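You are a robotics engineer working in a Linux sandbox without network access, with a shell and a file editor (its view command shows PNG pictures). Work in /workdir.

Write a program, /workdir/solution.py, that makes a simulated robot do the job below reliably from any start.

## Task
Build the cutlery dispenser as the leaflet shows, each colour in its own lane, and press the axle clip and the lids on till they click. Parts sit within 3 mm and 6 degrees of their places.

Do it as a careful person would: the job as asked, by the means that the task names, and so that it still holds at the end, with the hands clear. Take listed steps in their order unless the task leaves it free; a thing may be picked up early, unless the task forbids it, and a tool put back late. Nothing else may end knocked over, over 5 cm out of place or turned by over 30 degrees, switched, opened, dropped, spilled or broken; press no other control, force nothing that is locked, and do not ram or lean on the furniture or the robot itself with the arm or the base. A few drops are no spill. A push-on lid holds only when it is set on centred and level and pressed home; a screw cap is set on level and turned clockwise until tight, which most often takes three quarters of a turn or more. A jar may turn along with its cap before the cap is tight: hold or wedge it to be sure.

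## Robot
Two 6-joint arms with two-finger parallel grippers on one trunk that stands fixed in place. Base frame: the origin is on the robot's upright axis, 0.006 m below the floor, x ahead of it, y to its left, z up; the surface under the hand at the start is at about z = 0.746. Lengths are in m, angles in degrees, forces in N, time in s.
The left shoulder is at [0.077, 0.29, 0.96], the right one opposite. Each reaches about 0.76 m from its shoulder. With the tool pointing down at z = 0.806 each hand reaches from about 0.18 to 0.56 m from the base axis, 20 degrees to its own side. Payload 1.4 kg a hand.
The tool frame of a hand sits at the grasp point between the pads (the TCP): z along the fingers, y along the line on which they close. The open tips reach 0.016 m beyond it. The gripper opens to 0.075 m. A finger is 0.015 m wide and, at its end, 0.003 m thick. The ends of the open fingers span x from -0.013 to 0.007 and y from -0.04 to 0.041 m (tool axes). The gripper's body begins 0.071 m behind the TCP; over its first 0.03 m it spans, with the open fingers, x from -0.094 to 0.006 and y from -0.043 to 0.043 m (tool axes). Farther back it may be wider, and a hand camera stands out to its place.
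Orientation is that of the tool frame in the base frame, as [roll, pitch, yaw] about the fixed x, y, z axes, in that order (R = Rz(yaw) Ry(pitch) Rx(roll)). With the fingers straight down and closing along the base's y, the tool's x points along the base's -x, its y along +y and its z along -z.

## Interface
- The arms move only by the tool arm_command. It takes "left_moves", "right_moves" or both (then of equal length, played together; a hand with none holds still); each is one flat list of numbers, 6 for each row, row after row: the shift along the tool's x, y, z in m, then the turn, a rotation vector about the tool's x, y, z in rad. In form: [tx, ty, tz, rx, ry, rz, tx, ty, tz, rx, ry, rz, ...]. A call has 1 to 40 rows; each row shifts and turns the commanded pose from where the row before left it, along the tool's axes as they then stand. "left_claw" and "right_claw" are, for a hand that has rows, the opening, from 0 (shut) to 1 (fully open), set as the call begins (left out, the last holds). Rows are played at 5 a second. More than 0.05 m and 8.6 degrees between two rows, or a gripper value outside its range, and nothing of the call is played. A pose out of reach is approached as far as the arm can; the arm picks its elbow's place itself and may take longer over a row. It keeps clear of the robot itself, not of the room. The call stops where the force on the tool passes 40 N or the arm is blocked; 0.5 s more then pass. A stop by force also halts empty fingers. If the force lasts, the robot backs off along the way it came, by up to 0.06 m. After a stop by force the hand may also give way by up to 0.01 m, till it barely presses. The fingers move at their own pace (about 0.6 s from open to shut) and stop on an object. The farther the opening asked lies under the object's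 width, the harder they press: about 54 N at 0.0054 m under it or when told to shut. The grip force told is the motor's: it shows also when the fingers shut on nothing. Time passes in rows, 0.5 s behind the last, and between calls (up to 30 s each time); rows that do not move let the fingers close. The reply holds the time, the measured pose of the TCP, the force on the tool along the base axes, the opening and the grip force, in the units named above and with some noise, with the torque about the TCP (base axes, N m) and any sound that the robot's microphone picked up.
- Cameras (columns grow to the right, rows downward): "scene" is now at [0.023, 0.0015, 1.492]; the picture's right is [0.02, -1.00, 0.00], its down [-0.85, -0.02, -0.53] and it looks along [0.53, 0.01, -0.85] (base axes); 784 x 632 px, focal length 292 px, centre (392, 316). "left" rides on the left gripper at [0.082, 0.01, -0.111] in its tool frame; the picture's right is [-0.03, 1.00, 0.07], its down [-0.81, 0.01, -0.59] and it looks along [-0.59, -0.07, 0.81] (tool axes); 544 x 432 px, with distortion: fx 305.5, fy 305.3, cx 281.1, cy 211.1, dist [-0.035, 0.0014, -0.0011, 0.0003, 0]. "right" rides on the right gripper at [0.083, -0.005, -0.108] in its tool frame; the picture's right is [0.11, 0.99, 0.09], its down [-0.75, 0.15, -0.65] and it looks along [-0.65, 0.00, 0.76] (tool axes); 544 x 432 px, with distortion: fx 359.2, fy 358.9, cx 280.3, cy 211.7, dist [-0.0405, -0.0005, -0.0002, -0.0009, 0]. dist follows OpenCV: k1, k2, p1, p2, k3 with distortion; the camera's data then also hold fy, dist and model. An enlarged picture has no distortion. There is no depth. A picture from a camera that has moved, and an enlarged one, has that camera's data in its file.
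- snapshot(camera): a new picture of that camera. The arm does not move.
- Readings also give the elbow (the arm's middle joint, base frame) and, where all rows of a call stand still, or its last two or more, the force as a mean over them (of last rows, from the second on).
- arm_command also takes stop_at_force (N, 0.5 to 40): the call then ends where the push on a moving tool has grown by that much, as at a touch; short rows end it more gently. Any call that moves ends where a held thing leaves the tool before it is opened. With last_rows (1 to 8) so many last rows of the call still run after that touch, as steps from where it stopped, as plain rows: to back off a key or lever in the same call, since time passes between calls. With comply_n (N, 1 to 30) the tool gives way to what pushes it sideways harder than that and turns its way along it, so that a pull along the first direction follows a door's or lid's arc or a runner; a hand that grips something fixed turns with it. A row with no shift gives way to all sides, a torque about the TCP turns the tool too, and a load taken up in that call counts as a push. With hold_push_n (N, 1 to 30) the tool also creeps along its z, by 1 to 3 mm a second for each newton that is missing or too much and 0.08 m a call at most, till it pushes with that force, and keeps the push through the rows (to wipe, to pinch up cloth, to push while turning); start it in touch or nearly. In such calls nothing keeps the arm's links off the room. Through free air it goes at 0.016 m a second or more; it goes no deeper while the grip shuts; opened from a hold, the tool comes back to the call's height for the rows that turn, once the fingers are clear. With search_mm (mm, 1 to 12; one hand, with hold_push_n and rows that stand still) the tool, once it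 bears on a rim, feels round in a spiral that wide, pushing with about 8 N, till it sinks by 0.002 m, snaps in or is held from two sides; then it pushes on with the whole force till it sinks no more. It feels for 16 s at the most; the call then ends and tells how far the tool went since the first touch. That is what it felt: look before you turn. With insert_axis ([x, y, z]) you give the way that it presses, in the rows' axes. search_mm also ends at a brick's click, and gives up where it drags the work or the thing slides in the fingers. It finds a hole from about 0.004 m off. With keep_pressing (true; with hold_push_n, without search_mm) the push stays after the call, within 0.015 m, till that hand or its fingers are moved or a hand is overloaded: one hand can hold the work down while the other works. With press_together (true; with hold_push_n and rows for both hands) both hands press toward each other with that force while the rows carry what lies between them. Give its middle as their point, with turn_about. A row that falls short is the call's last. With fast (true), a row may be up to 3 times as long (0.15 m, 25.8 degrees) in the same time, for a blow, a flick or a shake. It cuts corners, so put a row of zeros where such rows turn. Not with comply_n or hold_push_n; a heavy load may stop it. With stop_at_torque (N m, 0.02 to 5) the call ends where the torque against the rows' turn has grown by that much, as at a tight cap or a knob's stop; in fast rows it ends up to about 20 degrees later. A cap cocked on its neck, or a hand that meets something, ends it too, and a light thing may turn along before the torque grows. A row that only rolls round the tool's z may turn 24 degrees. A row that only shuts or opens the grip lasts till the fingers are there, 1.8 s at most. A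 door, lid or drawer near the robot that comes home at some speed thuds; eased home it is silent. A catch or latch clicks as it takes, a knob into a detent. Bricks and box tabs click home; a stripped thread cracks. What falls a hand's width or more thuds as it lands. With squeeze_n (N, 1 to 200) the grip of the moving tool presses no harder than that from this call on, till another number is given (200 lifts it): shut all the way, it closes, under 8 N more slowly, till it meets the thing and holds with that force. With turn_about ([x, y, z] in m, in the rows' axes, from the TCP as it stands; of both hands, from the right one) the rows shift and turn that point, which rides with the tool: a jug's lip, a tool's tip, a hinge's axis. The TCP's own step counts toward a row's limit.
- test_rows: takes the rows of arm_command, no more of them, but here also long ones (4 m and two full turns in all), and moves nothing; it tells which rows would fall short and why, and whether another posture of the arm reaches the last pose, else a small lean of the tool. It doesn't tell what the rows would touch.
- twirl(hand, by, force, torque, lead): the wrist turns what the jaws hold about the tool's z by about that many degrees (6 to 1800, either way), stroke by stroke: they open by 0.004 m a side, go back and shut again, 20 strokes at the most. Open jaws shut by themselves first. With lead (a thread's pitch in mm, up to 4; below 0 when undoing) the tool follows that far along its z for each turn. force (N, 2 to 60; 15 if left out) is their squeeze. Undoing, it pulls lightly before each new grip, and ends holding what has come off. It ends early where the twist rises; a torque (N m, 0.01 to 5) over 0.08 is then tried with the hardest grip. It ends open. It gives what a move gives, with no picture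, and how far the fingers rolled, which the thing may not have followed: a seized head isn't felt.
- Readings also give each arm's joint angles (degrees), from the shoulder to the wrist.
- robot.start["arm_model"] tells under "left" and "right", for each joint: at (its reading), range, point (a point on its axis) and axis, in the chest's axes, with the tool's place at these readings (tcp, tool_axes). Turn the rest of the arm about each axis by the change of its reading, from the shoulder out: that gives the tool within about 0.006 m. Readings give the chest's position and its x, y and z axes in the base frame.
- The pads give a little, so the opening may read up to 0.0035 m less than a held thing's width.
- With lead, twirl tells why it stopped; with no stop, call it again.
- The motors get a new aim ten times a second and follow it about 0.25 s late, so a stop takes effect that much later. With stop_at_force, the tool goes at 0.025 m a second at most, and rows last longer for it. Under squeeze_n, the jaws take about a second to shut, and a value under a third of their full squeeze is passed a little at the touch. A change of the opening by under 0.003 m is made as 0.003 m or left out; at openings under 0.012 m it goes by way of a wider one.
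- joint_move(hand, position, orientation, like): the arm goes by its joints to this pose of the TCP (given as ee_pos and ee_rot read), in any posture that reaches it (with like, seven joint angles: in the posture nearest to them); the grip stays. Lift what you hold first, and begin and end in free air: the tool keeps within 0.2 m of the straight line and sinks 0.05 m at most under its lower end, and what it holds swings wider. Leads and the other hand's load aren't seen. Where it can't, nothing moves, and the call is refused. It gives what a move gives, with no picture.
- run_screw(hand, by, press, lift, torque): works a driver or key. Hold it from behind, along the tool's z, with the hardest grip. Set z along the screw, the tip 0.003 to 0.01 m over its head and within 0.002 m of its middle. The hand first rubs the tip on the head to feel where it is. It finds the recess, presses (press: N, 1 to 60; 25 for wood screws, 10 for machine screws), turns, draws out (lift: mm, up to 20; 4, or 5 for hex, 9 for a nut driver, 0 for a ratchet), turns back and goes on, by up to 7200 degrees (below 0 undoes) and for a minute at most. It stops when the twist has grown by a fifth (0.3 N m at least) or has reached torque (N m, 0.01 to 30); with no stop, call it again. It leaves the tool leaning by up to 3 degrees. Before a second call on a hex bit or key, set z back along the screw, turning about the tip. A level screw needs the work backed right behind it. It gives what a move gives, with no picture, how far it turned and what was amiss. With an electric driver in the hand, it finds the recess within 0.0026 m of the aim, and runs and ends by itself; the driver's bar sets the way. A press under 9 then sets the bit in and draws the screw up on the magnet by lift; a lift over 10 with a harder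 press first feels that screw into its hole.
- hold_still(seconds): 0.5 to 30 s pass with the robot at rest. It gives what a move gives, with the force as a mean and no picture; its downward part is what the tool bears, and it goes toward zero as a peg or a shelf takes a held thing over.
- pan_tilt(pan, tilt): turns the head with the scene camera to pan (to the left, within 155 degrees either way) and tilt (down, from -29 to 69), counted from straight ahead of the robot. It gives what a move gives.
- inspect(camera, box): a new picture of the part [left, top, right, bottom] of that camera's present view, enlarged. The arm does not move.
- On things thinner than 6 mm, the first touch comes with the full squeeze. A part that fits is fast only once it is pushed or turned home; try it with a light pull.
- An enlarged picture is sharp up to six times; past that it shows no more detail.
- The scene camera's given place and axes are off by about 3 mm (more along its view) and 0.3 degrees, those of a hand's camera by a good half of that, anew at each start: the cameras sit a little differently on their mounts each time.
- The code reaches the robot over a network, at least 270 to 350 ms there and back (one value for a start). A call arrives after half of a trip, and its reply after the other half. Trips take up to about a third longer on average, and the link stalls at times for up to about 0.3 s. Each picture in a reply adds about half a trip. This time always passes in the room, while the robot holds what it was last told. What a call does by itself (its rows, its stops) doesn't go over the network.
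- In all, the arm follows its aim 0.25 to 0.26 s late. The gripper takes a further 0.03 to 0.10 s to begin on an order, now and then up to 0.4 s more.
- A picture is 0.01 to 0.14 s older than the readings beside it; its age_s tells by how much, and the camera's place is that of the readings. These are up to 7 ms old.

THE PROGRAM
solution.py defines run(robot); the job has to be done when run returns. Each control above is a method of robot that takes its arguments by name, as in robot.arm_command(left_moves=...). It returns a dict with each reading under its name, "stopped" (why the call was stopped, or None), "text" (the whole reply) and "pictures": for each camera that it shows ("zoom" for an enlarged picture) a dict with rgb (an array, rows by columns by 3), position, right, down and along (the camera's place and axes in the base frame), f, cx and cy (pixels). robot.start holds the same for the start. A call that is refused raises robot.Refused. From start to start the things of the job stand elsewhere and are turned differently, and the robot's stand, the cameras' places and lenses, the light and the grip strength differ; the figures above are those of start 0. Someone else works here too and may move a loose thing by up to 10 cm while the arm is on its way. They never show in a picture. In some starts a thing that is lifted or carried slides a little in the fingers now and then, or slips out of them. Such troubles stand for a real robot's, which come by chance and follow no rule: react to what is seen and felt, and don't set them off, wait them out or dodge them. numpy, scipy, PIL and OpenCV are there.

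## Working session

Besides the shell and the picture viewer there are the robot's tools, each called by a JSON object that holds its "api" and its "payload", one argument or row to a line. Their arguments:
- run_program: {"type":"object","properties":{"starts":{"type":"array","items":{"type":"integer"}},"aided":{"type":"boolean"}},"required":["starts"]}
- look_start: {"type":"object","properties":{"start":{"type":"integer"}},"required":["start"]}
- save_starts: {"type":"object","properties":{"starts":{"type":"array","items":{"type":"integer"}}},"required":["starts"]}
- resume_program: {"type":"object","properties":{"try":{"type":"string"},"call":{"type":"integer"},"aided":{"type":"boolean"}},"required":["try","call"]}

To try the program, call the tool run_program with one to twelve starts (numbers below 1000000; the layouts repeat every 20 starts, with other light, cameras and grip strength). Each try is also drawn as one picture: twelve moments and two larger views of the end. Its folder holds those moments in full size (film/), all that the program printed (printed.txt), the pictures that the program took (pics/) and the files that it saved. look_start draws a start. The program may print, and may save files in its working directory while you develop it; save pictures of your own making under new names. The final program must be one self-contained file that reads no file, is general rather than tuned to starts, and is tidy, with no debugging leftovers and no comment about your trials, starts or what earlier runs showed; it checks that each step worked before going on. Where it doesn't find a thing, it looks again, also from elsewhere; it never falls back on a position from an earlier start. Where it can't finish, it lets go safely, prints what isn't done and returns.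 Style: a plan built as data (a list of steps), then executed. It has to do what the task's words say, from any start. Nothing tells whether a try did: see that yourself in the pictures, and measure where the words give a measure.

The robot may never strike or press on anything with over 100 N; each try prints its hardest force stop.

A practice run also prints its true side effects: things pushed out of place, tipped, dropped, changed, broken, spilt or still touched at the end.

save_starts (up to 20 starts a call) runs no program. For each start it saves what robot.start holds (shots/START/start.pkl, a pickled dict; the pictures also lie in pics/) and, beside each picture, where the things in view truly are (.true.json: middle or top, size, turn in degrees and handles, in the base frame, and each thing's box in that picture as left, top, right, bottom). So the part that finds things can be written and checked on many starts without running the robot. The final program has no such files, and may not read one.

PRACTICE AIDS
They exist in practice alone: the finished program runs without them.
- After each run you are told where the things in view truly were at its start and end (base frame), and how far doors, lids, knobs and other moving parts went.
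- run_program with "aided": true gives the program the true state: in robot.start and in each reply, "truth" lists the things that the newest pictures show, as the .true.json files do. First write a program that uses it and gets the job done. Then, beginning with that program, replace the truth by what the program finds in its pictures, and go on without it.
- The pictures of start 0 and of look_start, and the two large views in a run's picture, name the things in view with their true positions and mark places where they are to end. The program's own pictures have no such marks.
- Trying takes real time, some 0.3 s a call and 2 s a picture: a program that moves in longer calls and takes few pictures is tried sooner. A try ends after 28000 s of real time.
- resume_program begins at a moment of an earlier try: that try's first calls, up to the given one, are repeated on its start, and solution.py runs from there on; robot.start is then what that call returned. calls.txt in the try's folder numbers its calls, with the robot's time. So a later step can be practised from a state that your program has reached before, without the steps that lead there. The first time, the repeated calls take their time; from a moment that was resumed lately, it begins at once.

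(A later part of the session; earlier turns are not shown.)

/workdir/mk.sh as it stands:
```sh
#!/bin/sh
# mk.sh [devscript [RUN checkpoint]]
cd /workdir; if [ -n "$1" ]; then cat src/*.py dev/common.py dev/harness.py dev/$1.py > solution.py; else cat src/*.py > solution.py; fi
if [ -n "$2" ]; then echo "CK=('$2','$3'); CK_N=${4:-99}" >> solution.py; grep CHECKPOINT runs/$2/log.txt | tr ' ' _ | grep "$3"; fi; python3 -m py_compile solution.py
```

```bash
cd /workdir && cat src/h_builder.py src/i_plan.py
```

```text
# ---------------------------------------------------------------- the work

FINGERTIPS = box((-12, 12), (-12, 12), [10]) * MM
ONE_SIDE_FIRST = ((-2.5, -2, 6), (-2.5, -2, -4), (-2, 6, -5), (-1, 3, -9))


class Builder:
    """Carries out the steps of the plan."""

    def __init__(self, robot):
        self.robot = robot
        self.world = World(robot.start)
        self.eyes, self.planner = Eyes(robot, self.world), Planner(self.world)
        self.arms = {side: Arm(robot, self.world, side) for side in SIDES}
        self.lanes, self.turned, self.grips = {}, {}, {}

    # ---- getting ready

    def survey(self, stand):
        """Finds the kit and reads the lanes' colours."""
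        if "scene camera" not in self.world.value:
            for arm in self.arms.values():
                arm.jump(resting(arm.side))
            self.robot.pan_tilt(pan=0, tilt=55)
            self.eyes.view("scene")
        self.seek(stand)
        self.lanes = self.eyes.lanes()

    def seek(self, *parts):
        """Looks for parts from the head and, as long as one is missing, with the hands' cameras."""
        world = self.world
        self.take_stock()
        for y, x in itertools.product((0.35, 0.1, -0.1, -0.35), (0.42, 0.6)):
            missing = [part for part in parts if not world.knows(part)]
            view = missing and self.look_down(self.arms[SIDES[y < 0]], (x, y, 0.76), 35 - 100 * abs(y), 30, 0.38)
            for part in missing if view else ():
                self.eyes.locate(part, [view])
        for part in parts:
            if not world.knows(part):
                raise Setback(f"the {part} is not to be seen")

    def look_down(self, arm, point, yaw, tilt, distance):
        """A hand's picture of a point, if it can take one. The yaw counts toward the other hand."""
        self.park(self.arms[other(arm.side)])
        target = self.planner.viewpoint(arm.side, np.array([point]), inward(arm.side) * yaw, tilt, distance, self.world.parts)
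        if target is None:
            return None
        arm.travel(self.planner.route(arm.side, target))
        return self.eyes.view(arm.side)

    def take_stock(self):
        """Looks whether the loose parts are where they were, and seeks those that are not."""
        world = self.world
        for arm in self.arms.values():
            self.park(arm)
        loose = [part for part in world.parts if world.parent[part] == "table"]
        views = loose and [self.eyes.view("scene", np.vstack([self.eyes.corners(part) for part in loose]))]
        for part in loose:
            score = self.eyes.rematch(views, part, NUDGED)
            if score is not None and score < 0.6:
                world.forget(part)
        views = len(world.parts) < len(KIT) and self.eyes.overview()
        for part in KIT:
            if part not in world.parent:
                self.eyes.locate(part, views)

    def calibrate(self, arm):
        """Learns an arm's errors from how its camera sees the fingers and the kit."""
        world, side = self.world, arm.side
        middle = carry(world.frame(STAND), [0, 0, 0.05])
        for aside, yaw, tilt, distance in ((0, 25, 28, 0.4), (0, 60, 15, 0.33), (0.15, -5, 20, 0.36)):
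            view = self.look_down(arm, middle - [0, inward(side) * aside, 0], yaw, tilt, distance)
            if view:
                world.fit([view], [(side, 1), (side, -1)])
                world.fit([view], world.parts)
        world.first_places = {part: world.value[part] for part in world.parts}

    def park(self, arm):
        if gap(arm.tool, resting(arm.side))[0] > 0.05 and not self.world.held(arm.side):
            arm.travel(self.planner.route(arm.side, resting(arm.side)))

    # ---- where parts belong

    def seat(self, part):
        """The frame that the part has in the finished dispenser."""
        world, lane = self.world, self.lanes.get(part.colour, 0)
        base, place = world.frame(STAND), {
            "tray": (TRAY_X, 0, TRAY_Z),
            "lever": (BORE_X, lane, BORE_Z),
            "axle": (BORE_X, -SIDE, BORE_Z),
            "clip": (BORE_X, SIDE + 4.8, 55.2),
            "magazine": ((POCKET_FRONT + POCKET_BACK) / 2, lane, DECK + 0.8),
            "lid": (0, 0, MAGAZINE_HEIGHT - LID_SKIRT)}[part.kind]
        if part.kind == "lid":
            base = world.frame(Part("magazine", part.colour))
        return base @ world.sized(shift(*place)) @ self.turned.get(part, pose())

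    def short_of_seat(self, part, distance):
        return self.seat(part) @ shift(*np.multiply(HANDLING[part.kind].way_out, distance))

    def depth(self, part):
        return HANDLING[part.kind].depth * self.world.scale * MM

    def way_to_go(self, part):
        return step_between(self.seat(part), self.world.frame(part))[:3] @ HANDLING[part.kind].way_out

    def has_entered(self, part):
        to_go = self.way_to_go(part)
        return to_go < self.depth(part) and gap(self.short_of_seat(part, to_go), self.world.frame(part))[0] < 0.01

    def is_seated(self, part, lenience=1.0):
        handling = HANDLING[part.kind]
        gaps = [gap(self.seat(part) @ likeness, self.world.frame(part)) for likeness in handling.likenesses]
        return any(distance < handling.leeway * MM * lenience and angle < 5 * DEG * lenience for distance, angle in gaps)

    def insist_on_seat(self, part):
        if not self.is_seated(part):
            raise Setback(f"the {part} is not in its place")

    # ---- taking parts

    def seating(self, part, spare):
        """The part's frame when it is let go, one for the hand's way out, and those before it enters."""
        there, before, dip = self.short_of_seat(part, spare), self.depth(part) + 0.02, HANDLING[part.kind].dip
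        return [there, raised(there, 0.035), *[self.short_of_seat(part, before) @ spin(x=roll) for roll in {dip, -dip}]]

    def present_hold(self, side):
        return Hold(0, side, self.grips[side].slid_to(self.world, self.world.value[self.world.held(side)]), pose())

    def ways_to_hold(self, part, spare):
        """The holds in which the part can be had now, and those in which it can be seated."""
        world, planner, side = self.world, self.planner, self.world.parent.get(part)
        if side not in SIDES or not world.knows(STAND):
            self.seek(STAND, part)
        seating = self.seating(part, spare)
        if side not in SIDES:
            return planner.takes(part), planner.holds(part, seating)
        present = self.present_hold(side)
        return [present], planner.holds(part, seating, [present.grip], [side]) or planner.holds(part, seating)

    def fetch(self, part, spare=0.0):
        """Gets the part into a hand that can seat it, if need be by way of the other hand or a board."""
        for _ in range(3):
            takes, puts = self.ways_to_hold(part, spare)
            if not takes or not puts:
                break
            relay = self.planner.relay(part, takes, puts)
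            if relay:
                holds, likeness = relay
                self.turned[part] = self.turned.get(part, pose()) @ likeness
                self.pick_up(part, holds[0])
                for hold in holds[1:]:
                    self.hand_over(part, hold)
                return self.arms[holds[-1].side]
            take, frame = self.planner.stopover(part, takes, puts, FACES[part.kind])
            self.pick_up(part, take)
            self.set_down(self.arms[take.side], frame)
        raise Setback(f"no grip serves for the {part}")

    def pick_up(self, part, hold):
        if self.world.parent[part] != hold.side:
            self.lift(self.grasp(part, hold))

    def set_down(self, arm, frame):
        world, part = self.world, self.world.held(arm.side)

        def target(height):
            return raised(frame, height) @ inverse(world.value[part])

        self.park(self.arms[other(arm.side)])
        arm.travel(self.planner.route(arm.side, target(0.02)), pace=0.025)
        self.watch(arm, part)
        arm.glide(target(0.004), 0.004)
        arm.settle(target(0.002), FINGERTIPS, np.eye(3), 1.5 * MM)
        for height in (-0.001, -0.003, -0.005):
            arm.glide(target(height), 0.002, Arm.NO_THRUST)
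            if arm.tool[2, 3] > target(height + 0.002)[2, 3]:
                break
        self.let_go(arm, "table")
        world.place(part, frame, FOUND)
        arm.glide(drawn_up(arm.tool, 0.045), 0.005)

    def grasp(self, part, hold):
        world, arm, grip = self.world, self.arms[hold.side], hold.grip

        def target(height):
            return drawn_up(world.frame(part) @ grip.swing(world, hold.skew) @ grip.tool(world), height)

        world.reframe(part, hold.likeness)
        self.park(self.arms[other(arm.side)])
        arm.travel(self.planner.route(arm.side, target(0.04)), grip.opening(world))
        for height, doubt in ((0.03, 3), (0.005, 0.5)):
            views = [self.eyes.view(arm.side)]
            world.fit(views, [known for known in world.parts if known != part])
            world.unsettle(part, spreads((doubt, doubt, 0.3), (0.2, 0.2, doubt)))
            if (self.eyes.match(views, part) or 0) < world.GOOD_MATCH:
                world.forget(part)
                raise Setback(f"the {part} is not where it was")
            arm.glide(target(height))
        self.eyes.match([self.eyes.view(arm.side)], part)
        arm.settle(target(0), FINGERTIPS, np.eye(3), 1.2 * MM)
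        world.reframe(part, grip.swing(world, hold.skew))
        self.close_on(arm, part, grip)
        return arm

    def lift(self, arm):
        world, start = self.world, arm.tool
        for height in (0.008, 0.02, 0.04):
            arm.glide(raised(start, height), thrust=Arm.NO_THRUST)
        if gap(arm.tool, raised(start, 0.04))[0] > 0.005:
            arm.glide(raised(start, 0.05), thrust=Arm.NO_THRUST)
        for loose in world.parts:
            if world.parent[loose] == "table" and gap(world.frame(loose), arm.tool)[0] < 0.3 and loose != STAND:
                world.unsettle(loose, spreads((1.5, 1.5, 0), (0, 0, 0.5)))

    def hand_over(self, part, hold):
        world, planner, grip = self.world, self.planner, hold.grip
        giver, taker = self.arms[other(hold.side)], self.arms[hold.side]

        def target(distance):
            return drawn_back(world.frame(part) @ grip.tool(world), distance)

        self.park(taker)
        world.reframe(part, hold.likeness)
        meeting = planner.meeting(giver.side, part, inverse(world.value[part]), grip.tool(world))
        if meeting is None:
            raise Setback("the hands cannot meet")
        giver.travel(planner.route(giver.side, meeting), pace=0.025)
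        taker.travel(planner.route(taker.side, target(0.05)), grip.opening(world))
        for distance in (0.025, 0.004, 0):
            self.eyes.rematch_held([self.eyes.view(side) for side in SIDES], part)
            if not planner.go_together(giver.side, part, giver.tool, target(0), grip):
                raise Setback(f"the {part} has slid")
            if distance:
                taker.glide(target(distance))
        taker.settle(target(0), FINGERTIPS, np.eye(3), MM)
        self.close_on(taker, part, grip)
        giver.set_fingers(self.grips[giver.side].opening(world))
        giver.load = Arm.EMPTY
        giver.glide(drawn_back(giver.tool, 0.05))
        self.park(giver)

    def close_on(self, arm, part, grip):
        world, handling = self.world, HANDLING[part.kind]
        arm.set_fingers(0, handling.squeeze)
        if not grip.fits(world, arm.opening):
            arm.set_fingers(grip.opening(world))
            raise Setback(f"the fingers missed the {part}")
        world.attach(part, arm.side)
        world.unsettle(part, spreads((1, 3, 1), 2.5), arm.tool)
        pads = world.frame(part) @ grip.tool(world)
        squared = [1, 3, 5]
        rates = np.linalg.solve(twists(pads), twists(world.frame(part))) @ world.picker(part)
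        world.observe(rates[squared], step_between(pads, arm.tool)[squared], spreads(0.5, 1)[squared])
        self.grips[arm.side] = grip
        arm.load = handling.weight, carry(world.value[part], part.shape.middle * world.scale)

    def let_go(self, arm, carrier):
        world, part = self.world, self.world.held(arm.side)
        if arm.pressure.any():
            arm.push(arm.tool, *Arm.NO_THRUST)
        world.attach(part, carrier)
        world.unsettle(part, spreads(1, 0.001 / part.shape.radius / DEG))
        arm.set_fingers(self.grips[arm.side].opening(world))
        arm.load = Arm.EMPTY

    # ---- seating parts

    def post_lookout(self, arm, part, spare):
        """Sets the free hand where its camera sees the held part from the side."""
        world, helper, held = self.world, self.arms[other(arm.side)], inverse(self.world.value[part])
        sense = inward(helper.side)
        yaw = sense * min((sense * heading(arm.tool @ spin(z=90)) + 45) % 180 - 45, 75)
        points = carry(self.short_of_seat(part, self.depth(part) + 0.015), HANDLING[part.kind].leading * world.scale * MM)
        busy = [raised(self.short_of_seat(part, spare), height) @ held for height in (0, 0.035)]
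        target = self.planner.viewpoint(helper.side, points, yaw, 35, 0.25, [part], busy)
        if target is not None:
            helper.travel(self.planner.route(helper.side, target), FULL_OPENING)

    def look_at_work(self, part):
        """Pictures of a part from all cameras, each camera placed by what is already built."""
        world, views = self.world, self.eyes.views_of(part)
        world.unsettle(STAND, spreads((0.3, 0.3, 0.05), (0.01, 0.01, 0.05)))
        built = [known for known in world.parts if STAND in (known, world.parent[known]) and known != part]
        if world.fit(views, built).get(STAND, 1) < world.SURE_MATCH and self.eyes.rematch(views, STAND, NUDGED) < 0.45:
            world.forget(STAND)
            raise Setback(f"the {STAND} is not where it was")
        return views

    def watch(self, arm, part):
        """Looks at the held part, which may have slid in the fingers, and at where it is to go."""
        self.world.unsettle(part, SLID / 15, arm.tool)
        self.eyes.rematch_held(self.look_at_work(part), part)

    def aim(self, part, frame):
        """The tool's frame with the held part at this one, the points that matter, and how much each way does."""
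        world, handling = self.world, HANDLING[part.kind]
        way, held = frame[:3, :3] @ handling.way_out, world.value[part]
        return frame @ inverse(held), carry(held, handling.leading * world.scale * MM), np.eye(3) - 0.6 * np.outer(way, way)

    def line_up(self, arm, part, offset):
        """Brings the held part to an offset from the mouth of its seat."""
        tolerance = HANDLING[part.kind].tolerance * MM

        def aim():
            return self.aim(part, self.short_of_seat(part, self.depth(part)) @ offset)

        arm.glide(aim()[0], 0.005)
        for _ in range(3):
            self.watch(arm, part)
            if arm.correction(*aim())[0] < 1.3 * tolerance:
                break
            arm.settle(*aim(), tolerance)

    def guide(self, arm, part, frame, force=(0, 0, 0)):
        """Moves the held part toward a frame, where it may touch, and adds a force along its axes."""
        target, points, weights = self.aim(part, frame)
        thrust = frame[:3, :3] @ force, points.mean(0)
        distance, angle = gap(arm.tool, target)
        if distance > 0.011 or angle > 2 * DEG:
            arm.glide(target, 0.004, thrust)
        else:
            arm.nudge(arm.correction(target, points, weights)[1], thrust)

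    def slide_in(self, arm, part, spare, aside=pose()):
        """Slides the held part on until a spare distance is left, wiggling it where it sticks."""
        handling, depth, stalls = HANDLING[part.kind], self.depth(part), 0
        while self.way_to_go(part) > spare + (1.5 if stalls else 0.5) * MM:
            if stalls == 6:
                return False
            to_go = self.way_to_go(part)
            stride = 0.005 if stalls else np.clip(depth - to_go, 0.005, 0.007 + depth / 15)
            force = min(stalls, 4) * (0.4 * (stalls > 1) * handling.sideways(stalls) - (0.4 + 3 * depth) * np.array(handling.way_out))
            self.guide(arm, part, self.short_of_seat(part, max(to_go - stride, spare - 0.002)) @ aside, force)
            if stalls == 5 or (stalls > 1 and part == AXLE):
                self.watch(arm, part)
            stalls = stalls + 1 if self.way_to_go(part) > to_go - max(MM, 0.3 * min(stride, to_go - spare)) else 0
        return True

    def insert(self, arm, part, spare=0.0):
        """Lines the held part up with its seat and slides it in, up to a spare distance."""
        world, handling, depth = self.world, HANDLING[part.kind], self.depth(part)
        way_out = np.array(handling.way_out)
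        outward = np.sign(self.seat(part)[:2, 1] @ (self.seat(part)[:2, 3] - arm.chain.points[0, :2]))
        if handling.dip:
            entry = [shift(*np.array([x, y * outward, z]) * MM) @ spin(x=-handling.dip * outward) for x, y, z in ONE_SIDE_FIRST]
        else:
            entry = [shift(*way_out * out * MM) for out in (4, -1, -5)]
        start = self.short_of_seat(part, depth + 0.014) @ entry[0] @ inverse(world.value[part])
        headroom = next((height for height in (0.026, 0.013) if self.planner.can_go(arm.side, raised(start, height))), 0)
        arm.travel(self.planner.route(arm.side, raised(start, headroom)), pace=0.025)
        self.post_lookout(arm, part, spare)
        for tried in range(4):
            aside = shift(*handling.sideways(tried) * handling.tolerance * MM * (tried > 0))
            self.watch(arm, part)
            if not self.planner.can_seat(arm.side, part, self.short_of_seat(part, spare)):
                raise Setback(f"the {part} has slid too far")
            self.line_up(arm, part, aside @ entry[0])
            for offset in entry[1:]:
                self.guide(arm, part, self.short_of_seat(part, depth) @ aside @ offset)
            if self.slide_in(arm, part, spare + handling.catch * MM, aside):
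                return
            self.guide(arm, part, self.short_of_seat(part, depth + 0.014))
        raise Setback(f"the {part} does not go in")

    def centre(self, arm, part):
        """Shifts the held part to the middle of the play that its seat leaves."""
        for _ in range(3):
            self.watch(arm, part)
            if arm.correction(*self.aim(part, self.seat(part)))[0] < 0.7 * HANDLING[part.kind].leeway * MM:
                break
            self.guide(arm, part, self.short_of_seat(part, max(self.way_to_go(part), 0) + 2 * MM))
            self.slide_in(arm, part, 0)

    def find_again(self, part):
        """Looks at a part that has been let go."""
        if (self.eyes.rematch(self.look_at_work(part), part, FALLEN) or 0) < self.world.GOOD_MATCH:
            self.world.forget(part)
            raise Setback(f"the {part} is not where it was let go")

    def check(self, arm, part):
        """Draws the open hand up and looks whether the part sits in its place."""
        arm.glide(drawn_up(arm.tool, 0.035))
        self.find_again(part)
        self.insist_on_seat(part)

    def put_in(self, part):
        arm = self.fetch(part)
        self.insert(arm, part)
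        self.centre(arm, part)
        self.let_go(arm, STAND)
        self.check(arm, part)

    def confirm(self, part):
        """Looks whether a part that only lies in its place is still there, and puts it back if it is not."""
        self.seek(STAND, part)
        if self.world.parent[part] == STAND:
            self.find_again(part)
        if not self.is_seated(part, lenience=1.2):
            self.put_in(part)

    def thread(self, part):
        """Leads the axle by its shaft until it stays in the bores, and from there on by its head."""
        world, spare = self.world, 0.56 * self.depth(part)
        if not world.knows(STAND):
            self.seek(STAND)
        if world.parent.get(part) != STAND:
            arm = self.fetch(part, spare)
            self.insert(arm, part, spare)
            self.let_go(arm, STAND)
            arm.glide(drawn_up(arm.tool, 0.035))
        here = world.frame(part)
        self.turned[part] = self.turned[part] @ spin(y=step_between(self.seat(part), here)[4] / DEG)
        holds = self.planner.holds(part, [here, raised(here, 0.04), *self.seating(part, 0)[:2]])
        if not holds:
            raise Setback(f"no grip serves for the {part}")
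        self.turned[part] = self.turned[part] @ holds[0].likeness
        arm = self.grasp(part, holds[0])
        self.slide_in(arm, part, -0.003)
        self.let_go(arm, STAND)
        self.check(arm, part)

    # ---- pressing

    def bear_down(self, arm, target, point):
        """Presses harder and harder until there is a click. One that comes between two calls is not heard."""
        with contextlib.suppress(Setback):
            for force in (4, 9, 14, 19, 24, 28, 32):
                if not arm.heard_click:
                    arm.push(target, -force * UP, point)
            arm.push(arm.tool, np.zeros(3), point, rows=6)

    def snap_on(self, part):
        """Presses the clip on with the hand that holds it."""
        arm = self.fetch(part)
        arm.heard_click = False
        try:
            self.insert(arm, part)
        except Setback:
            if not arm.heard_click:
                raise
        held = self.world.value[part]
        self.bear_down(arm, self.seat(part) @ inverse(held), carry(held, [0, 0, 0.01]))
        if not arm.heard_click:
            self.watch(arm, part)
            self.insist_on_seat(part)
        self.let_go(arm, STAND)
        arm.glide(drawn_up(arm.tool, 0.035))

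    def press_on(self, part):
        """Sets a lid on its magazine, and presses on its middle with the fingertips."""
        world, planner = self.world, self.planner
        arm = self.fetch(part)
        self.insert(arm, part)
        self.let_go(arm, Part("magazine", part.colour))
        arm.glide(drawn_up(arm.tool, 0.035))
        self.find_again(part)
        holds = planner.holds(part, self.seating(part, 0)[:2], PRESSES)
        if not holds:
            raise Setback(f"no hand reaches the {part}")
        hold = min(holds, key=lambda hold: hold.cost + (hold.side != arm.side))
        arm, tool = self.arms[hold.side], hold.likeness @ hold.grip.tool(world)
        self.park(self.arms[other(arm.side)])
        arm.travel(planner.route(arm.side, raised(world.frame(part), 0.025) @ tool))
        arm.set_fingers(0.022)
        self.find_again(part)
        arm.glide(raised(world.frame(part), 0.003) @ tool)
        arm.heard_click = False
        self.bear_down(arm, self.seat(part) @ tool, FINGER_CORNER)
        arm.glide(drawn_up(arm.tool, 0.035))
        self.find_again(part)
        if not arm.heard_click:
            self.insist_on_seat(part)

    # ---- when things go wrong

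    def recover(self):
        """Brings both hands clear of the work, with what they still hold."""
        world = self.world
        for arm in self.arms.values():
            part = world.held(arm.side)
            if part:
                arm.set_fingers(0, HANDLING[part.kind].squeeze)
                if not self.grips[arm.side].fits(world, arm.opening):
                    world.forget(part)
                    arm.load = Arm.EMPTY
                elif part == AXLE and world.knows(STAND) and self.has_entered(part):
                    arm.glide(self.aim(part, self.short_of_seat(part, self.depth(part) + 0.015))[0], 0.004, Arm.NO_THRUST)
            self.withdraw(arm)

    def withdraw(self, arm):
        """Moves a hand that is close to something the way that gains it most room."""
        world, planner, obstacles = self.world, self.planner, self.planner.obstacles(arm.side)

        def room(frame):
            postures = np.linspace(arm.angles, world.posture(arm.side, frame), 4)[1:]
            reached = arm.chain.slack(postures[-1]) > 0
            return sum(planner.room_along(arm.side, posture[None], obstacles) for posture in postures) if reached else -1

        if planner.room_along(arm.side, arm.angles[None], obstacles) < 0.015 or arm.tool[2, 3] < 0.82:
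            ways = [raised(arm.tool, 0.04), drawn_up(arm.tool, 0.04), drawn_back(arm.tool, 0.04), shift(-0.03, 0, 0.02) @ arm.tool]
            arm.glide(max(ways, key=room), thrust=Arm.NO_THRUST)

    def unload(self, arm):
        """Sets down what a hand still holds."""
        part = self.world.held(arm.side)
        if part:
            faces = FACES[part.kind] + [pose(self.world.frame(part)[:3, :3])]
            self.set_down(arm, self.planner.stopover(part, [self.present_hold(arm.side)], [], faces)[1])


# ---------------------------------------------------------------- the plan

TRIES = 6


@dataclass(frozen=True)
class Step:
    action: str
    subject: object

    def __str__(self):
        return f"{self.action.replace('_', ' ')} the {self.subject}"


def preparation(arms):
    return [Step("survey", STAND), *[Step("calibrate", arm) for arm in arms]]


def assembly(lanes):
    """The leaflet's steps. The magazines come from the left, so the farthest lane is filled first."""
    return [Step("put_in", TRAY),
            *[Step("put_in", lever) for lever in LEVERS],
            *[Step("confirm", part) for part in (TRAY, *LEVERS)],
            Step("thread", AXLE),
            Step("snap_on", CLIP),
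            *[Step("put_in", magazine) for magazine in sorted(MAGAZINES, key=lambda part: lanes.get(part.colour, 0))],
            *[Step("press_on", lid) for lid in LIDS],
            Step("confirm", TRAY)]


def clearing_up(arms):
    return [Step(action, arm) for action in ("unload", "park") for arm in arms]


def carry_out(builder, step):
    """Tries a step until it has worked, and tells whether it has."""
    troubles = Setback, builder.robot.Refused
    for _ in range(TRIES):
        try:
            getattr(builder, step.action)(step.subject)
            return True
        except troubles as trouble:
            print(f"{step}: {trouble}")
            with contextlib.suppress(*troubles):
                builder.recover()
    return False


def work_off(builder, steps):
    """Carries steps out in their order until one fails, and returns those that are left."""
    return list(itertools.dropwhile(functools.partial(carry_out, builder), steps))


def run(robot):
    builder = Builder(robot)
    arms = builder.arms.values()
    undone = work_off(builder, preparation(arms))
    undone += assembly(builder.lanes) if undone else work_off(builder, assembly(builder.lanes))
    undone += [step for step in clearing_up(arms) if not carry_out(builder, step)]
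    print("Not done: " + "; ".join(map(str, undone)) if undone else "The dispenser is built.")
```

```bash
cd /workdir && ./mk.sh try1 && cat dev/try1.py && cat st lg && cat dev/harness.py
```

```text
CK=None
_run=run; _carry=carry_out
def carry_out(b,step):
    if step.action not in('unload','park','calibrate','survey','confirm'): checkpoint(b,step.action+'_'+str(step.subject))
    return _carry(b,step)
_print=print
def print(*a,**k):
    if 'file' not in k: log('SAY',*a)
    _print(*a,**k)
def run(robot):
    os.makedirs('v',exist_ok=True); robot=Tap(robot)
    try:
        if CK:
            b=STATE['b']=restore(robot,'/workdir/runs/%s/ck_%s.pkl'%CK); steps=assembly(b.lanes)
            work_off(b,steps[[(s.action+'_'+str(s.subject)).replace(' ','_') for s in steps].index(CK[1]):][:CK_N])
        else: _run(robot)
    finally: checkpoint(STATE['b'],'end')
_init=Builder.__init__
def init(s,r): STATE['b']=s; _init(s,r)
Builder.__init__=init
#!/bin/bash
# st RUNPREFIX : one line per start with step times and setbacks
for d in /workdir/runs/$1*; do echo "== $(basename $d)"; grep -E 'CHECKP|SAY|hand_over|TEXT' $d/log.txt | grep -v 'heard: snap' | sed -E 's/ +/ /g; s/CHECKPOINT (put_in_|press_on_|snap_on_|thread_)?//; s/ call [0-9]+//; s/(green|orange|blue) (lev|mag|lid)[a-z]*$/\2/; s/hand_over.*/HO/; s/SAY [^:]*:/!/' | cut -c1-110 | tr '\n' ';'; echo; done
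#!/bin/bash
# lg run from to [pattern to drop]
awk -v a=$2 -v b=$3 '$1>=a && $1<=b' /workdir/runs/$1/log.txt | sed -E 's/ +/ /g; s/\[ /[/g; s/ \]/]/g; s/dq (\[[^]]*\] )?//; s/\. / /g; s/\.\]/]/g; s/-0([] ])/0\1/g' | { if [ "$E" = 1 ]; then cat; else sed -E 's/err \[[^]]*\] //'; fi; } | grep -Ev "${4:-^$}" | cut -c1-${W:-170}
import pickle,time,sys,os,traceback
np.set_printoptions(precision=2,suppress=True,linewidth=200)
LOG=open('log.txt','w'); STATE=dict(clock=0,calls=0,pic=0,depth=0,truth=None,view=None)
def log(*a): print('%4.0f'%STATE['clock'],' '*STATE['depth'],*a,file=LOG,flush=True)
class Tap:
    def __init__(s,r): s.r=r; s.start=r.start; s.Refused=r.Refused
    def __getattr__(s,n):
        if n.startswith('__'): raise AttributeError(n)
        def f(**k):
            STATE['calls']+=1
            r=getattr(s.r,n)(**k); STATE['clock']=r.get('clock',STATE['clock'])
            if r.get('truth') and r.get('pictures') and k.get('camera')=='scene': STATE['truth']=r['truth']
            odd=[l for l in r['text'].split('\n') if n in('arm_command','joint_move','hold_still') and not l.startswith(('clock','left_','right_','chest','head','left joints','right joints','stops so far'))]
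            if odd: log('TEXT',odd,r['stopped'])
            return r
        return f
    def __reduce__(s): return (type(None),())
def short(a):
    if isinstance(a,Arm): return a.side
    if isinstance(a,Hold): return '%s %.1f %s'%(a.side,a.cost,short(a.grip))
    if isinstance(a,Grip): return 'grip(%s z%s c%.1f)'%(a.corner[:3,3].round(0),a.corner[:3,2].round(2),a.cost)
    if isinstance(a,np.ndarray) and a.shape==(4,4): return str((a[:3,3]*1000).round(0))
    if isinstance(a,list): return '[..]'
    return '%.4f'%a if isinstance(a,float) else str(a)
def trace(cls,name,after=None):
    g=getattr(cls,name,None)
    if g is None: return
    def f(s,*a,**k):
        if not after: log(name,*map(short,a))
        STATE['depth']+=1
        try: r=g(s,*a,**k)
        finally: STATE['depth']-=1
        if after: after(s,r,*a,**k)
        return r
    setattr(cls,name,f)
U=np.r_[[MM]*3,[DEG]*3]
def rel(p):
    b=STATE['b']
    try: return (step_between(b.seat(p),b.world.frame(p))/U).round(1)
    except Exception: return ''
def a_follow(s,r,postures,opening=None,thrust=None):
    p=s.world.held(s.side)
    log('mv',s.side[0],len(postures),'' if thrust is None else 'T%.0f'%np.linalg.norm(thrust[0]),'err',((postures[-1]-s.angles)/DEG).round(1),'F',np.round(s.reply[s.side+'_contact_force']),rel(p) if p else '')
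def a_push(s,r,target,force,point,**k):
    p=s.world.held(s.side)
    log('push',s.side[0],force,'F',s.reply[s.side+'_contact_force'],'tip',(carry(s.tool,point)/MM).round(1),'rot',(step_between(target,s.tool)/U)[3:].round(1),rel(p) if p else '')
MOVES=[]
_follow=Arm.follow
def follow(s,postures,opening=None,thrust=None):
    free=thrust is None; q0,a0,b0,c0=s.angles.copy(),s.aim.copy(),s.extra_friction.copy(),s.bias.copy(); _follow(s,postures,opening,thrust)
    MOVES.append((s.side,free,q0,a0,np.array(postures),s.aim.copy(),s.angles.copy(),b0,c0))
Arm.follow=follow
OPEN={}
def flush(keep=0):
    for n in sorted(OPEN)[:max(len(OPEN)-keep,0)]:
        v,O=OPEN.pop(n); cv2.imwrite('v/%03d.jpg'%n,draw(v,O.values()),[1,88])
def a_view(s,v,*a,**k):
    flush(2); STATE['pic']+=1; v.n=STATE['pic']; OPEN[v.n]=v,{}
    pickle.dump((v.camera,v.given,v.focal,v.centre,cv2.imencode('.png',v.rgb,[16,1])[1]),open('v/%03d.view'%v.n,'wb'))
_fit=World.fit
def fit(s,views,names,keep=True):
    if not keep: return _fit(s,views,names,keep)
    view=views[0]; view.k=getattr(view,'k',-1)+1; pickle.dump((names,s),open('v/%03d_%d.pkl'%(view.n,view.k),'wb'))
    cam=view.camera+' camera'; before={n:inverse(s.frame(cam))@s.frame(n) for n in names}
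    r=_fit(s,views,names,keep); t=[]; S=STATE['sight']
    for n,sc in r.items():
        d,a=gap(before[n],inverse(s.frame(cam))@s.frame(n))
        t.append('%s %.2f'%(str(n)[:9],sc)+(' (%s) d%.1f a%.1f'%(' '.join('%s%.2f/%d'%(x.outline.view.camera[0],x.outline.match(0,.5)[1].mean(),len(x.outline)) for x in S if x.name==n),d/MM,a/DEG) if not t else ''))
    if r:
        for x in S:
            if x.outline.view.n in OPEN: OPEN[x.outline.view.n][1][x.name]=x.outline
    if t and not(STATE.get("quiet") and min(r.values())>.6 and d<.004): log("fit #%d"%view.n,', '.join(t[:3]))
    return r
trace(World,'_sightings',lambda s,r,*a:STATE.update(sight=r))
World.fit=fit
for n in [k for k,v in vars(Builder).items() if callable(v) and k not in('__init__','seat','short_of_seat','depth','way_to_go','is_seated','watch','look_at_work','guide','aim','seating','present_hold','pick_up','ways_to_hold','seek','unload','has_entered','insist_on_seat','find_again','withdraw','park','line_up','ways_to_seat','ways_to_take')]: trace(Builder,n)
trace(Builder,'watch',lambda s,r,arm,p,*a,**k:log('watch',rel(p),'sd',(s.world.doubt(p,STAND)/U).round(1)))
def a_seated(s,r,p,**k):
    t=''
    if STATE['truth']:
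        B,_=truth_frames(STATE['truth'])
        if p in B and STAND in B: t='true %s'%(step_between(B[STAND]@inverse(s.world.frame(STAND))@s.seat(p),B[p])/U).round(1)
    log('SEATED',p,r,rel(p),t)
trace(Builder,'is_seated',a_seated)
trace(Arm,'follow',a_follow); trace(Arm,'push',a_push); trace(Eyes,'view',a_view)
trace(Arm,'settle',lambda s,r,*a,**k:log('settled %.2f'%(r/MM)))
trace(Arm,'set_fingers',lambda s,r,*a,**k:log('fingers',a,s.opening,s.reply[s.side+'_gripper_force']))
def checkpoint(b,name):
    b._calls=STATE['calls']; flush(); pickle.dump(MOVES,open('moves.pkl','wb')); pickle.dump(b,open('ck_%s.pkl'%name.replace(' ','_'),'wb')); log('CHECKPOINT',name,'call',STATE['calls'])
def restore(robot,path):
    b=pickle.load(open(path,'rb')); b.robot=b.eyes.robot=robot; STATE['calls']=getattr(b,'_calls',355)
    for a in b.arms.values(): a.robot=robot; a.heard_click=False
    if not hasattr(b.world,'first_places'):
        w0=pickle.load(open(os.path.dirname(path)+'/ck_put_in_tray.pkl','rb')).world; b.world.first_places={p:w0.value[p] for p in w0.parts}
    return b
import types; _m=types.ModuleType('sol'); sys.modules['sol']=_m
for _c in (Builder,World,Arm,Eyes,Planner,Part,Grip,Chain,View): _c.__module__='sol'; setattr(_m,_c.__name__,_c)
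_stock=Builder.take_stock
def take_stock(s,*a):
    STATE['quiet']=1
    try: _stock(s,*a)
    finally: STATE['quiet']=0
Builder.take_stock=take_stock
trace(Builder,'find_again',lambda s,r,p:log('found',p,rel(p)))
```

{"api": "run_program", "payload": {
  "starts": [45,46,47,56,57,41,51,49],
  "aided": true
}}

```text
start 45: the program ran to its end; ended at 1243 s after 641 calls; force stops 0; side effects: none; picture: runs/033_start45/film.png
truly, at the start (base frame, m): dispenser stand middle [0.577, 0.01, 0.78], turned -91.0 degrees; catch tray middle [0.362, -0.246, 0.759], turned 92.0 degrees; green lever middle [0.372, 0.39, 0.766], turned -89.0 degrees; green magazine middle [0.568, 0.321, 0.807], turned 99.0 degrees; orange lever middle [0.38, 0.205, 0.766], turned -88.0 degrees; orange magazine middle [0.556, 0.404, 0.807], turned -93.0 degrees; blue lever middle [0.366, 0.319, 0.765], turned -75.0 degrees; blue magazine middle [0.573, 0.236, 0.807], turned -85.0 degrees; lever axle middle [0.423, -0.271, 0.766], turned 180.0 degrees; green magazine lid middle [0.543, -0.284, 0.756], turned 84.0 degrees; orange magazine lid middle [0.561, -0.361, 0.756], turned -98.0 degrees; blue magazine lid middle [0.539, -0.18, 0.756], turned -85.0 degrees; axle clip middle [0.335, -0.398, 0.77], turned 79.0 degrees; magazine board middle [0.496, 0.306, 0.747], turned -89.0 degrees; axle board middle [0.491, -0.271, 0.753], turned -90.0 degrees
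truly, at the end (base frame, m): dispenser stand middle [0.577, 0.01, 0.78], turned -91.0 degrees; catch tray middle [0.454, 0.003, 0.758], turned -90.0 degrees; green lever middle [0.496, 0.072, 0.818], turned -90.0 degrees; green magazine middle [0.637, 0.071, 0.859], turned 89.0 degrees; orange lever middle [0.496, 0.002, 0.818], turned -91.0 degrees; orange magazine middle [0.636, 0.0, 0.859], turned -90.0 degrees; blue lever middle [0.495, -0.069, 0.818], turned -91.0 degrees; blue magazine middle [0.636, -0.072, 0.859], turned -90.0 degrees; lever axle middle [0.514, 0.001, 0.808], turned 179.0 degrees; green magazine lid middle [0.637, 0.071, 0.918], turned -91.0 degrees; orange magazine lid middle [0.636, 0.0, 0.918], turned -90.0 degrees; blue magazine lid middle [0.636, -0.072, 0.918], turned -90.0 degrees; axle clip middle [0.515, 0.119, 0.822], turned 91.0 degrees; magazine board middle [0.498, 0.304, 0.747], turned -89.0 degrees; axle board middle [0.491, -0.271, 0.753], turned -90.0 degrees
The dispenser is built.

start 46: the program ran to its end; ended at 1226 s after 625 calls; force stops 0; side effects: none; picture: runs/033_start46/film.png
truly, at the start (base frame, m): dispenser stand middle [0.573, 0.056, 0.776], turned -85.0 degrees; catch tray middle [0.387, -0.194, 0.756], turned 85.0 degrees; green lever middle [0.388, 0.263, 0.763], turned -74.0 degrees; green magazine middle [0.553, 0.25, 0.801], turned -74.0 degrees; orange lever middle [0.382, 0.397, 0.763], turned -66.0 degrees; orange magazine middle [0.548, 0.413, 0.801], turned -95.0 degrees; blue lever middle [0.389, 0.323, 0.763], turned -73.0 degrees; blue magazine middle [0.537, 0.337, 0.801], turned 86.0 degrees; lever axle middle [0.45, -0.229, 0.762], turned 175.0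 degrees; green magazine lid middle [0.575, -0.319, 0.753], turned -104.0 degrees; orange magazine lid middle [0.582, -0.241, 0.753], turned 85.0 degrees; blue magazine lid middle [0.578, -0.169, 0.753], turned -97.0 degrees; axle clip middle [0.368, -0.313, 0.766], turned -80.0 degrees; axle board middle [0.515, -0.235, 0.75], turned -95.0 degrees; magazine board middle [0.498, 0.337, 0.745], turned -86.0 degrees
truly, at the end (base frame, m): dispenser stand middle [0.573, 0.056, 0.776], turned -85.0 degrees; catch tray middle [0.457, 0.035, 0.755], turned 95.0 degrees; green lever middle [0.491, 0.106, 0.812], turned -85.0 degrees; green magazine middle [0.625, 0.119, 0.851], turned -85.0 degrees; orange lever middle [0.497, 0.038, 0.812], turned -85.0 degrees; orange magazine middle [0.63, 0.051, 0.851], turned -85.0 degrees; blue lever middle [0.503, -0.029, 0.812], turned -85.0 degrees; blue magazine middle [0.637, -0.017, 0.851], turned 95.0 degrees; lever axle middle [0.514, 0.041, 0.803], turned -175.0 degrees; green magazine lid middle [0.625, 0.119, 0.907], turned 95.0 degrees; orange magazine lid middle [0.63, 0.051, 0.907], turned 95.0 degrees; blue magazine lid middle [0.637, -0.017, 0.907], turned -84.0 degrees; axle clip middle [0.504, 0.153, 0.816], turned -85.0 degrees; magazine board middle [0.499, 0.335, 0.745], turned -85.0 degrees
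The dispenser is built.

start 47: the program ran to its end; ended at 1333 s after 735 calls; force stops 0; side effects: none; picture: runs/033_start47/film.png
truly, at the start (base frame, m): dispenser stand middle [0.55, -0.039, 0.787], turned -103.0 degrees; catch tray middle [0.419, -0.266, 0.769], turned 78.0 degrees; green lever middle [0.393, 0.201, 0.774], turned -66.0 degrees; green magazine middle [0.561, 0.381, 0.81], turned 105.0 degrees; orange lever middle [0.379, 0.279, 0.774], turned -69.0 degrees; orange magazine middle [0.563, 0.225, 0.81], turned 115.0 degrees; blue lever middle [0.375, 0.342, 0.774], turned -72.0 degrees; blue magazine middle [0.556, 0.311, 0.81], turned 99.0 degrees; lever axle middle [0.473, -0.305, 0.774], turned 168.0 degrees; green magazine lid middle [0.581, -0.39, 0.766], turned 78.0 degrees; orange magazine lid middle [0.591, -0.318, 0.766], turned 73.0 degrees; blue magazine lid middle [0.608, -0.253, 0.766], turned 78.0 degrees; axle clip middle [0.393, -0.388, 0.778], turned 78.0 degrees; magazine board middle [0.498, 0.288, 0.758], turned -79.0 degrees; axle board middle [0.531, -0.318, 0.763], turned -102.0 degrees
truly, at the end (base frame, m): dispenser stand middle [0.553, -0.028, 0.787], turned -105.0 degrees; catch tray middle [0.449, -0.009, 0.768], turned -105.0 degrees; green lever middle [0.499, 0.041, 0.819], turned -105.0 degrees; green magazine middle [0.617, 0.009, 0.855], turned 75.0 degrees; orange lever middle [0.483, -0.019, 0.819], turned -105.0 degrees; orange magazine middle [0.601, -0.051, 0.855], turned 75.0 degrees; blue lever middle [0.467, -0.079, 0.819], turned -105.0 degrees; blue magazine middle [0.586, -0.11, 0.855], turned 75.0 degrees; lever axle middle [0.499, -0.023, 0.811],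 turned 165.0 degrees; green magazine lid middle [0.617, 0.009, 0.907], turned -105.0 degrees; orange magazine lid middle [0.601, -0.051, 0.907], turned 75.0 degrees; blue magazine lid middle [0.586, -0.11, 0.907], turned 75.0 degrees; axle clip middle [0.525, 0.077, 0.823], turned 74.0 degrees; magazine board middle [0.498, 0.292, 0.758], turned -80.0 degrees; axle board middle [0.531, -0.318, 0.763], turned -102.0 degrees
The dispenser is built.

start 56: the program ran to its end; ended at 582 s after 282 calls; force stops 0; side effects: none; picture: runs/033_start56/film.png
truly, at the start (base frame, m): dispenser stand middle [0.584, -0.013, 0.785], turned -96.0 degrees; catch tray middle [0.358, -0.262, 0.766], turned 87.0 degrees; green lever middle [0.402, 0.209, 0.772], turned -92.0 degrees; green magazine middle [0.559, 0.183, 0.808], turned -91.0 degrees; orange lever middle [0.413, 0.281, 0.772], turned -114.0 degrees; orange magazine middle [0.572, 0.333, 0.808], turned 81.0 degrees; blue lever middle [0.409, 0.347, 0.772], turned -108.0 degrees; blue magazine middle [0.56, 0.245, 0.808], turned 85.0 degrees; lever axle middle [0.418, -0.292, 0.772], turned 177.0 degrees; green magazine lid middle [0.528, -0.292, 0.763], turned 82.0 degrees; orange magazine lid middle [0.544, -0.218, 0.763], turned -93.0 degrees; blue magazine lid middle [0.527, -0.368, 0.763], turned 78.0 degrees; axle clip middle [0.374, -0.382, 0.776], turned 93.0 degrees; axle board middle [0.478, -0.295, 0.76], turned -93.0 degrees; magazine board middle [0.514, 0.27, 0.756], turned -96.0 degrees
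truly, at the end (base frame, m): dispenser stand middle [0.584, -0.013, 0.785], turned -96.0 degrees; catch tray middle [0.474, -0.011, 0.765], turned -96.0 degrees; green lever middle [0.518, 0.047, 0.818], turned -95.0 degrees; green magazine middle [0.56, 0.182, 0.808], turned -91.0 degrees; orange lever middle [0.512, -0.015, 0.818], turned -95.0 degrees; orange magazine middle [0.572, 0.331, 0.808], turned 81.0 degrees; blue lever middle [0.506, -0.079, 0.818], turned -96.0 degrees; blue magazine middle [0.561, 0.244, 0.808], turned 85.0 degrees; lever axle middle [0.418, -0.292, 0.772], turned 177.0 degrees; green magazine lid middle [0.528, -0.292, 0.763], turned 82.0 degrees; orange magazine lid middle [0.544, -0.218, 0.763], turned -93.0 degrees; blue magazine lid middle [0.527, -0.368, 0.763], turned 78.0 degrees; axle clip middle [0.374, -0.382, 0.776], turned 93.0 degrees; axle board middle [0.478, -0.295, 0.76], turned -93.0 degrees
thread the axle: the axle is not where it was
thread the axle: the fingers missed the axle
thread the axle: the axle is not where it was
thread the axle: the fingers missed the axle
thread the axle: the fingers missed the axle
thread the axle: the fingers missed the axle
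Not done: thread the axle; snap on the clip; put in the blue magazine; put in the orange magazine; put in the green magazine; press on the green lid; press on the orange lid; press on the blue lid; confirm the tray

start 57: the program ran to its end; ended at 1532 s after 830 calls; force stops 0; side effects: none; picture: runs/033_start57/film.png
truly, at the start (base frame, m): dispenser stand middle [0.588, 0.025, 0.786], turned -85.0 degrees; catch tray middle [0.385, -0.231, 0.765], turned 78.0 degrees; green lever middle [0.374, 0.234, 0.77], turned -126.0 degrees; green magazine middle [0.541, 0.215, 0.811], turned -95.0 degrees; orange lever middle [0.396, 0.389, 0.77], turned -67.0 degrees; orange magazine middle [0.547, 0.302, 0.811], turned -95.0 degrees; blue lever middle [0.385, 0.314, 0.77], turned -101.0 degrees; blue magazine middle [0.554, 0.384, 0.811], turned -85.0 degrees; lever axle middle [0.441, -0.27, 0.771], turned 174.0 degrees; green magazine lid middle [0.592, -0.206, 0.761], turned 79.0 degrees; orange magazine lid middle [0.579, -0.293, 0.761], turned 85.0 degrees; blue magazine lid middle [0.556, -0.374, 0.761], turned -95.0 degrees; axle clip middle [0.384, -0.362, 0.775], turned 75.0 degrees; magazine board middle [0.495, 0.312, 0.752], turned -96.0 degrees; axle board middle [0.508, -0.277, 0.758], turned -96.0 degrees
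truly, at the end (base frame, m): dispenser stand middle [0.588, 0.025, 0.786], turned -85.0 degrees; catch tray middle [0.468, 0.005, 0.764], turned 95.0 degrees; green lever middle [0.503, 0.079, 0.822], turned -85.0 degrees; green magazine middle [0.642, 0.09, 0.863], turned -86.0 degrees; orange lever middle [0.509, 0.008, 0.822], turned -85.0 degrees; orange magazine middle [0.648, 0.019, 0.863], turned -85.0 degrees; blue lever middle [0.514, -0.063, 0.822], turned -85.0 degrees; blue magazine middle [0.654, -0.051, 0.863], turned 95.0 degrees; lever axle middle [0.527, 0.01, 0.813], turned -175.0 degrees; green magazine lid middle [0.642, 0.09, 0.922], turned -86.0 degrees; orange magazine lid middle [0.648, 0.019, 0.922], turned 95.0 degrees; blue magazine lid middle [0.654, -0.051, 0.922], turned -86.0 degrees; axle clip middle [0.517, 0.127, 0.827], turned 94.0 degrees; magazine board middle [0.497, 0.311, 0.752], turned -96.0 degrees; axle board middle [0.508, -0.277, 0.758], turned -96.0 degrees
thread the axle: the axle is not in its place
press on the orange lid: the right arm was stopped: stopped in row 5 (right hand): the held thing left the tool; the commanded pose is now the measured one
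The dispenser is built.

start 41: the program ran to its end; ended at 1298 s after 656 calls; force stops 0; side effects: none; picture: runs/033_start41/film.png
truly, at the start (base frame, m): dispenser stand middle [0.599, 0.009, 0.788], turned -88.0 degrees; catch tray middle [0.344, -0.311, 0.768], turned 96.0 degrees; green lever middle [0.375, 0.253, 0.773], turned -80.0 degrees; green magazine middle [0.569, 0.266, 0.812], turned -87.0 degrees; orange lever middle [0.394, 0.179, 0.773], turned -74.0 degrees; orange magazine middle [0.554, 0.365, 0.812], turned -82.0 degrees; blue lever middle [0.367, 0.366, 0.773], turned -78.0 degrees; blue magazine middle [0.561, 0.193, 0.812], turned 93.0 degrees; lever axle middle [0.405, -0.327, 0.774], turned -177.0 degrees; green magazine lid middle [0.526, -0.422, 0.765], turned 93.0 degrees; orange magazine lid middle [0.538, -0.344, 0.765], turned 101.0 degrees; blue magazine lid middle [0.527, -0.227, 0.765], turned 88.0 degrees; axle clip middle [0.345, -0.438, 0.778], turned 93.0 degrees; axle board middle [0.47, -0.323, 0.762], turned -87.0 degrees; magazine board middle [0.491, 0.273, 0.756], turned -87.0 degrees
truly, at the end (base frame, m): dispenser stand middle [0.599, 0.009, 0.788], turned -88.0 degrees; catch tray middle [0.483, -0.004, 0.767], turned -88.0 degrees; green lever middle [0.52, 0.064, 0.823], turned -88.0 degrees; green magazine middle [0.653, 0.069, 0.862], turned -87.0 degrees; orange lever middle [0.522, -0.004, 0.823], turned -88.0 degrees; orange magazine middle [0.656, 0.001, 0.862], turned -88.0 degrees; blue lever middle [0.525, -0.072, 0.823], turned -88.0 degrees; blue magazine middle [0.659, -0.065, 0.862], turned 92.0 degrees; lever axle middle [0.54, -0.003, 0.814], turned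 -178.0 degrees; green magazine lid middle [0.653, 0.069, 0.919], turned -87.0 degrees; orange magazine lid middle [0.656, 0.001, 0.919], turned 93.0 degrees; blue magazine lid middle [0.659, -0.065, 0.919], turned 92.0 degrees; axle clip middle [0.535, 0.109, 0.827], turned 94.0 degrees; axle board middle [0.469, -0.324, 0.762], turned -87.0 degrees; magazine board middle [0.5, 0.271, 0.756], turned -87.0 degrees
truly, parts that move: brown carton back bottom flap turns from 90 (shut) to 0 (open) degrees: 0 at the start, 0 to 0 on the way, 0 at the end
The dispenser is built.

start 51: the program ran to its end; ended at 1227 s after 614 calls; force stops 0; side effects: none; picture: runs/033_start51/film.png
truly, at the start (base frame, m): dispenser stand middle [0.545, 0.01, 0.781], turned -96.0 degrees; catch tray middle [0.409, -0.197, 0.763], turned 65.0 degrees; green lever middle [0.415, 0.21, 0.769], turned -83.0 degrees; green magazine middle [0.562, 0.401, 0.805], turned -89.0 degrees; orange lever middle [0.372, 0.359, 0.769], turned -76.0 degrees; orange magazine middle [0.589, 0.32, 0.805], turned -92.0 degrees; blue lever middle [0.385, 0.287, 0.769], turned -76.0 degrees; blue magazine middle [0.589, 0.233, 0.805], turned 93.0 degrees; lever axle middle [0.453, -0.247, 0.769], turned 155.0 degrees; green magazine lid middle [0.567, -0.302, 0.76], turned 69.0 degrees; orange magazine lid middle [0.534, -0.36, 0.76], turned 68.0 degrees; blue magazine lid middle [0.586, -0.223, 0.76], turned -119.0 degrees; axle clip middle [0.356, -0.31, 0.772], turned -116.0 degrees; axle board middle [0.507, -0.272, 0.757], turned -115.0 degrees; magazine board middle [0.508, 0.306, 0.753], turned -76.0 degrees
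truly, at the end (base frame, m): dispenser stand middle [0.545, 0.01, 0.781], turned -96.0 degrees; catch tray middle [0.439, 0.012, 0.762], turned 84.0 degrees; green lever middle [0.48, 0.07, 0.814], turned -95.0 degrees; green magazine middle [0.602, 0.057, 0.85], turned -96.0 degrees; orange lever middle [0.474, 0.008, 0.814], turned -96.0 degrees; orange magazine middle [0.596, -0.004, 0.85], turned -96.0 degrees; blue lever middle [0.467, -0.054, 0.814], turned -95.0 degrees; blue magazine middle [0.59, -0.065, 0.85], turned 84.0 degrees; lever axle middle [0.49, 0.007, 0.806], turned 174.0 degrees; green magazine lid middle [0.602, 0.057, 0.901], turned -96.0 degrees; orange magazine lid middle [0.596, -0.004, 0.901], turned 84.0 degrees; blue magazine lid middle [0.59, -0.065, 0.901], turned -96.0 degrees; axle clip middle [0.5, 0.109, 0.818], turned -96.0 degrees; magazine board middle [0.509, 0.306, 0.753], turned -76.0 degrees
The dispenser is built.

start 49: the program ran to its end; ended at 1408 s after 718 calls; force stops 0; side effects: none; picture: runs/033_start49/film.png
truly, at the start (base frame, m): dispenser stand middle [0.576, 0.054, 0.791], turned -100.0 degrees; catch tray middle [0.36, -0.279, 0.77], turned 102.0 degrees; green lever middle [0.424, 0.333, 0.776], turned -94.0 degrees; green magazine middle [0.578, 0.418, 0.817], turned -99.0 degrees; orange lever middle [0.419, 0.262, 0.776], turned -72.0 degrees; orange magazine middle [0.567, 0.249, 0.817], turned 94.0 degrees; blue lever middle [0.408, 0.409, 0.776], turned -93.0 degrees; blue magazine middle [0.581, 0.334, 0.817], turned 89.0 degrees; lever axle middle [0.435, -0.291, 0.776], turned -170.0 degrees; green magazine lid middle [0.539, -0.18, 0.766], turned 96.0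 degrees; orange magazine lid middle [0.577, -0.359, 0.766], turned 99.0 degrees; blue magazine lid middle [0.565, -0.279, 0.766], turned 95.0 degrees; axle clip middle [0.387, -0.415, 0.78], turned -80.0 degrees; axle board middle [0.503, -0.278, 0.763], turned -80.0 degrees; magazine board middle [0.52, 0.335, 0.757], turned -91.0 degrees
truly, at the end (base frame, m): dispenser stand middle [0.578, 0.057, 0.791], turned -101.0 degrees; catch tray middle [0.456, 0.07, 0.768], turned -100.0 degrees; green lever middle [0.51, 0.132, 0.828], turned -100.0 degrees; green magazine middle [0.648, 0.106, 0.869], turned -101.0 degrees; orange lever middle [0.497, 0.062, 0.828], turned -101.0 degrees; orange magazine middle [0.635, 0.036, 0.869], turned 79.0 degrees; blue lever middle [0.484, -0.009, 0.828], turned -100.0 degrees; blue magazine middle [0.622, -0.035, 0.869], turned 79.0 degrees; lever axle middle [0.515, 0.058, 0.818], turned -11.0 degrees; green magazine lid middle [0.648, 0.106, 0.928], turned -101.0 degrees; orange magazine lid middle [0.635, 0.036, 0.928], turned -101.0 degrees; blue magazine lid middle [0.622, -0.035, 0.928], turned 79.0 degrees; axle clip middle [0.536, 0.174, 0.832], turned 80.0 degrees; magazine board middle [0.52, 0.335, 0.757], turned -91.0 degrees; axle board middle [0.503, -0.278, 0.763], turned -80.0 degrees
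The dispenser is built.
```

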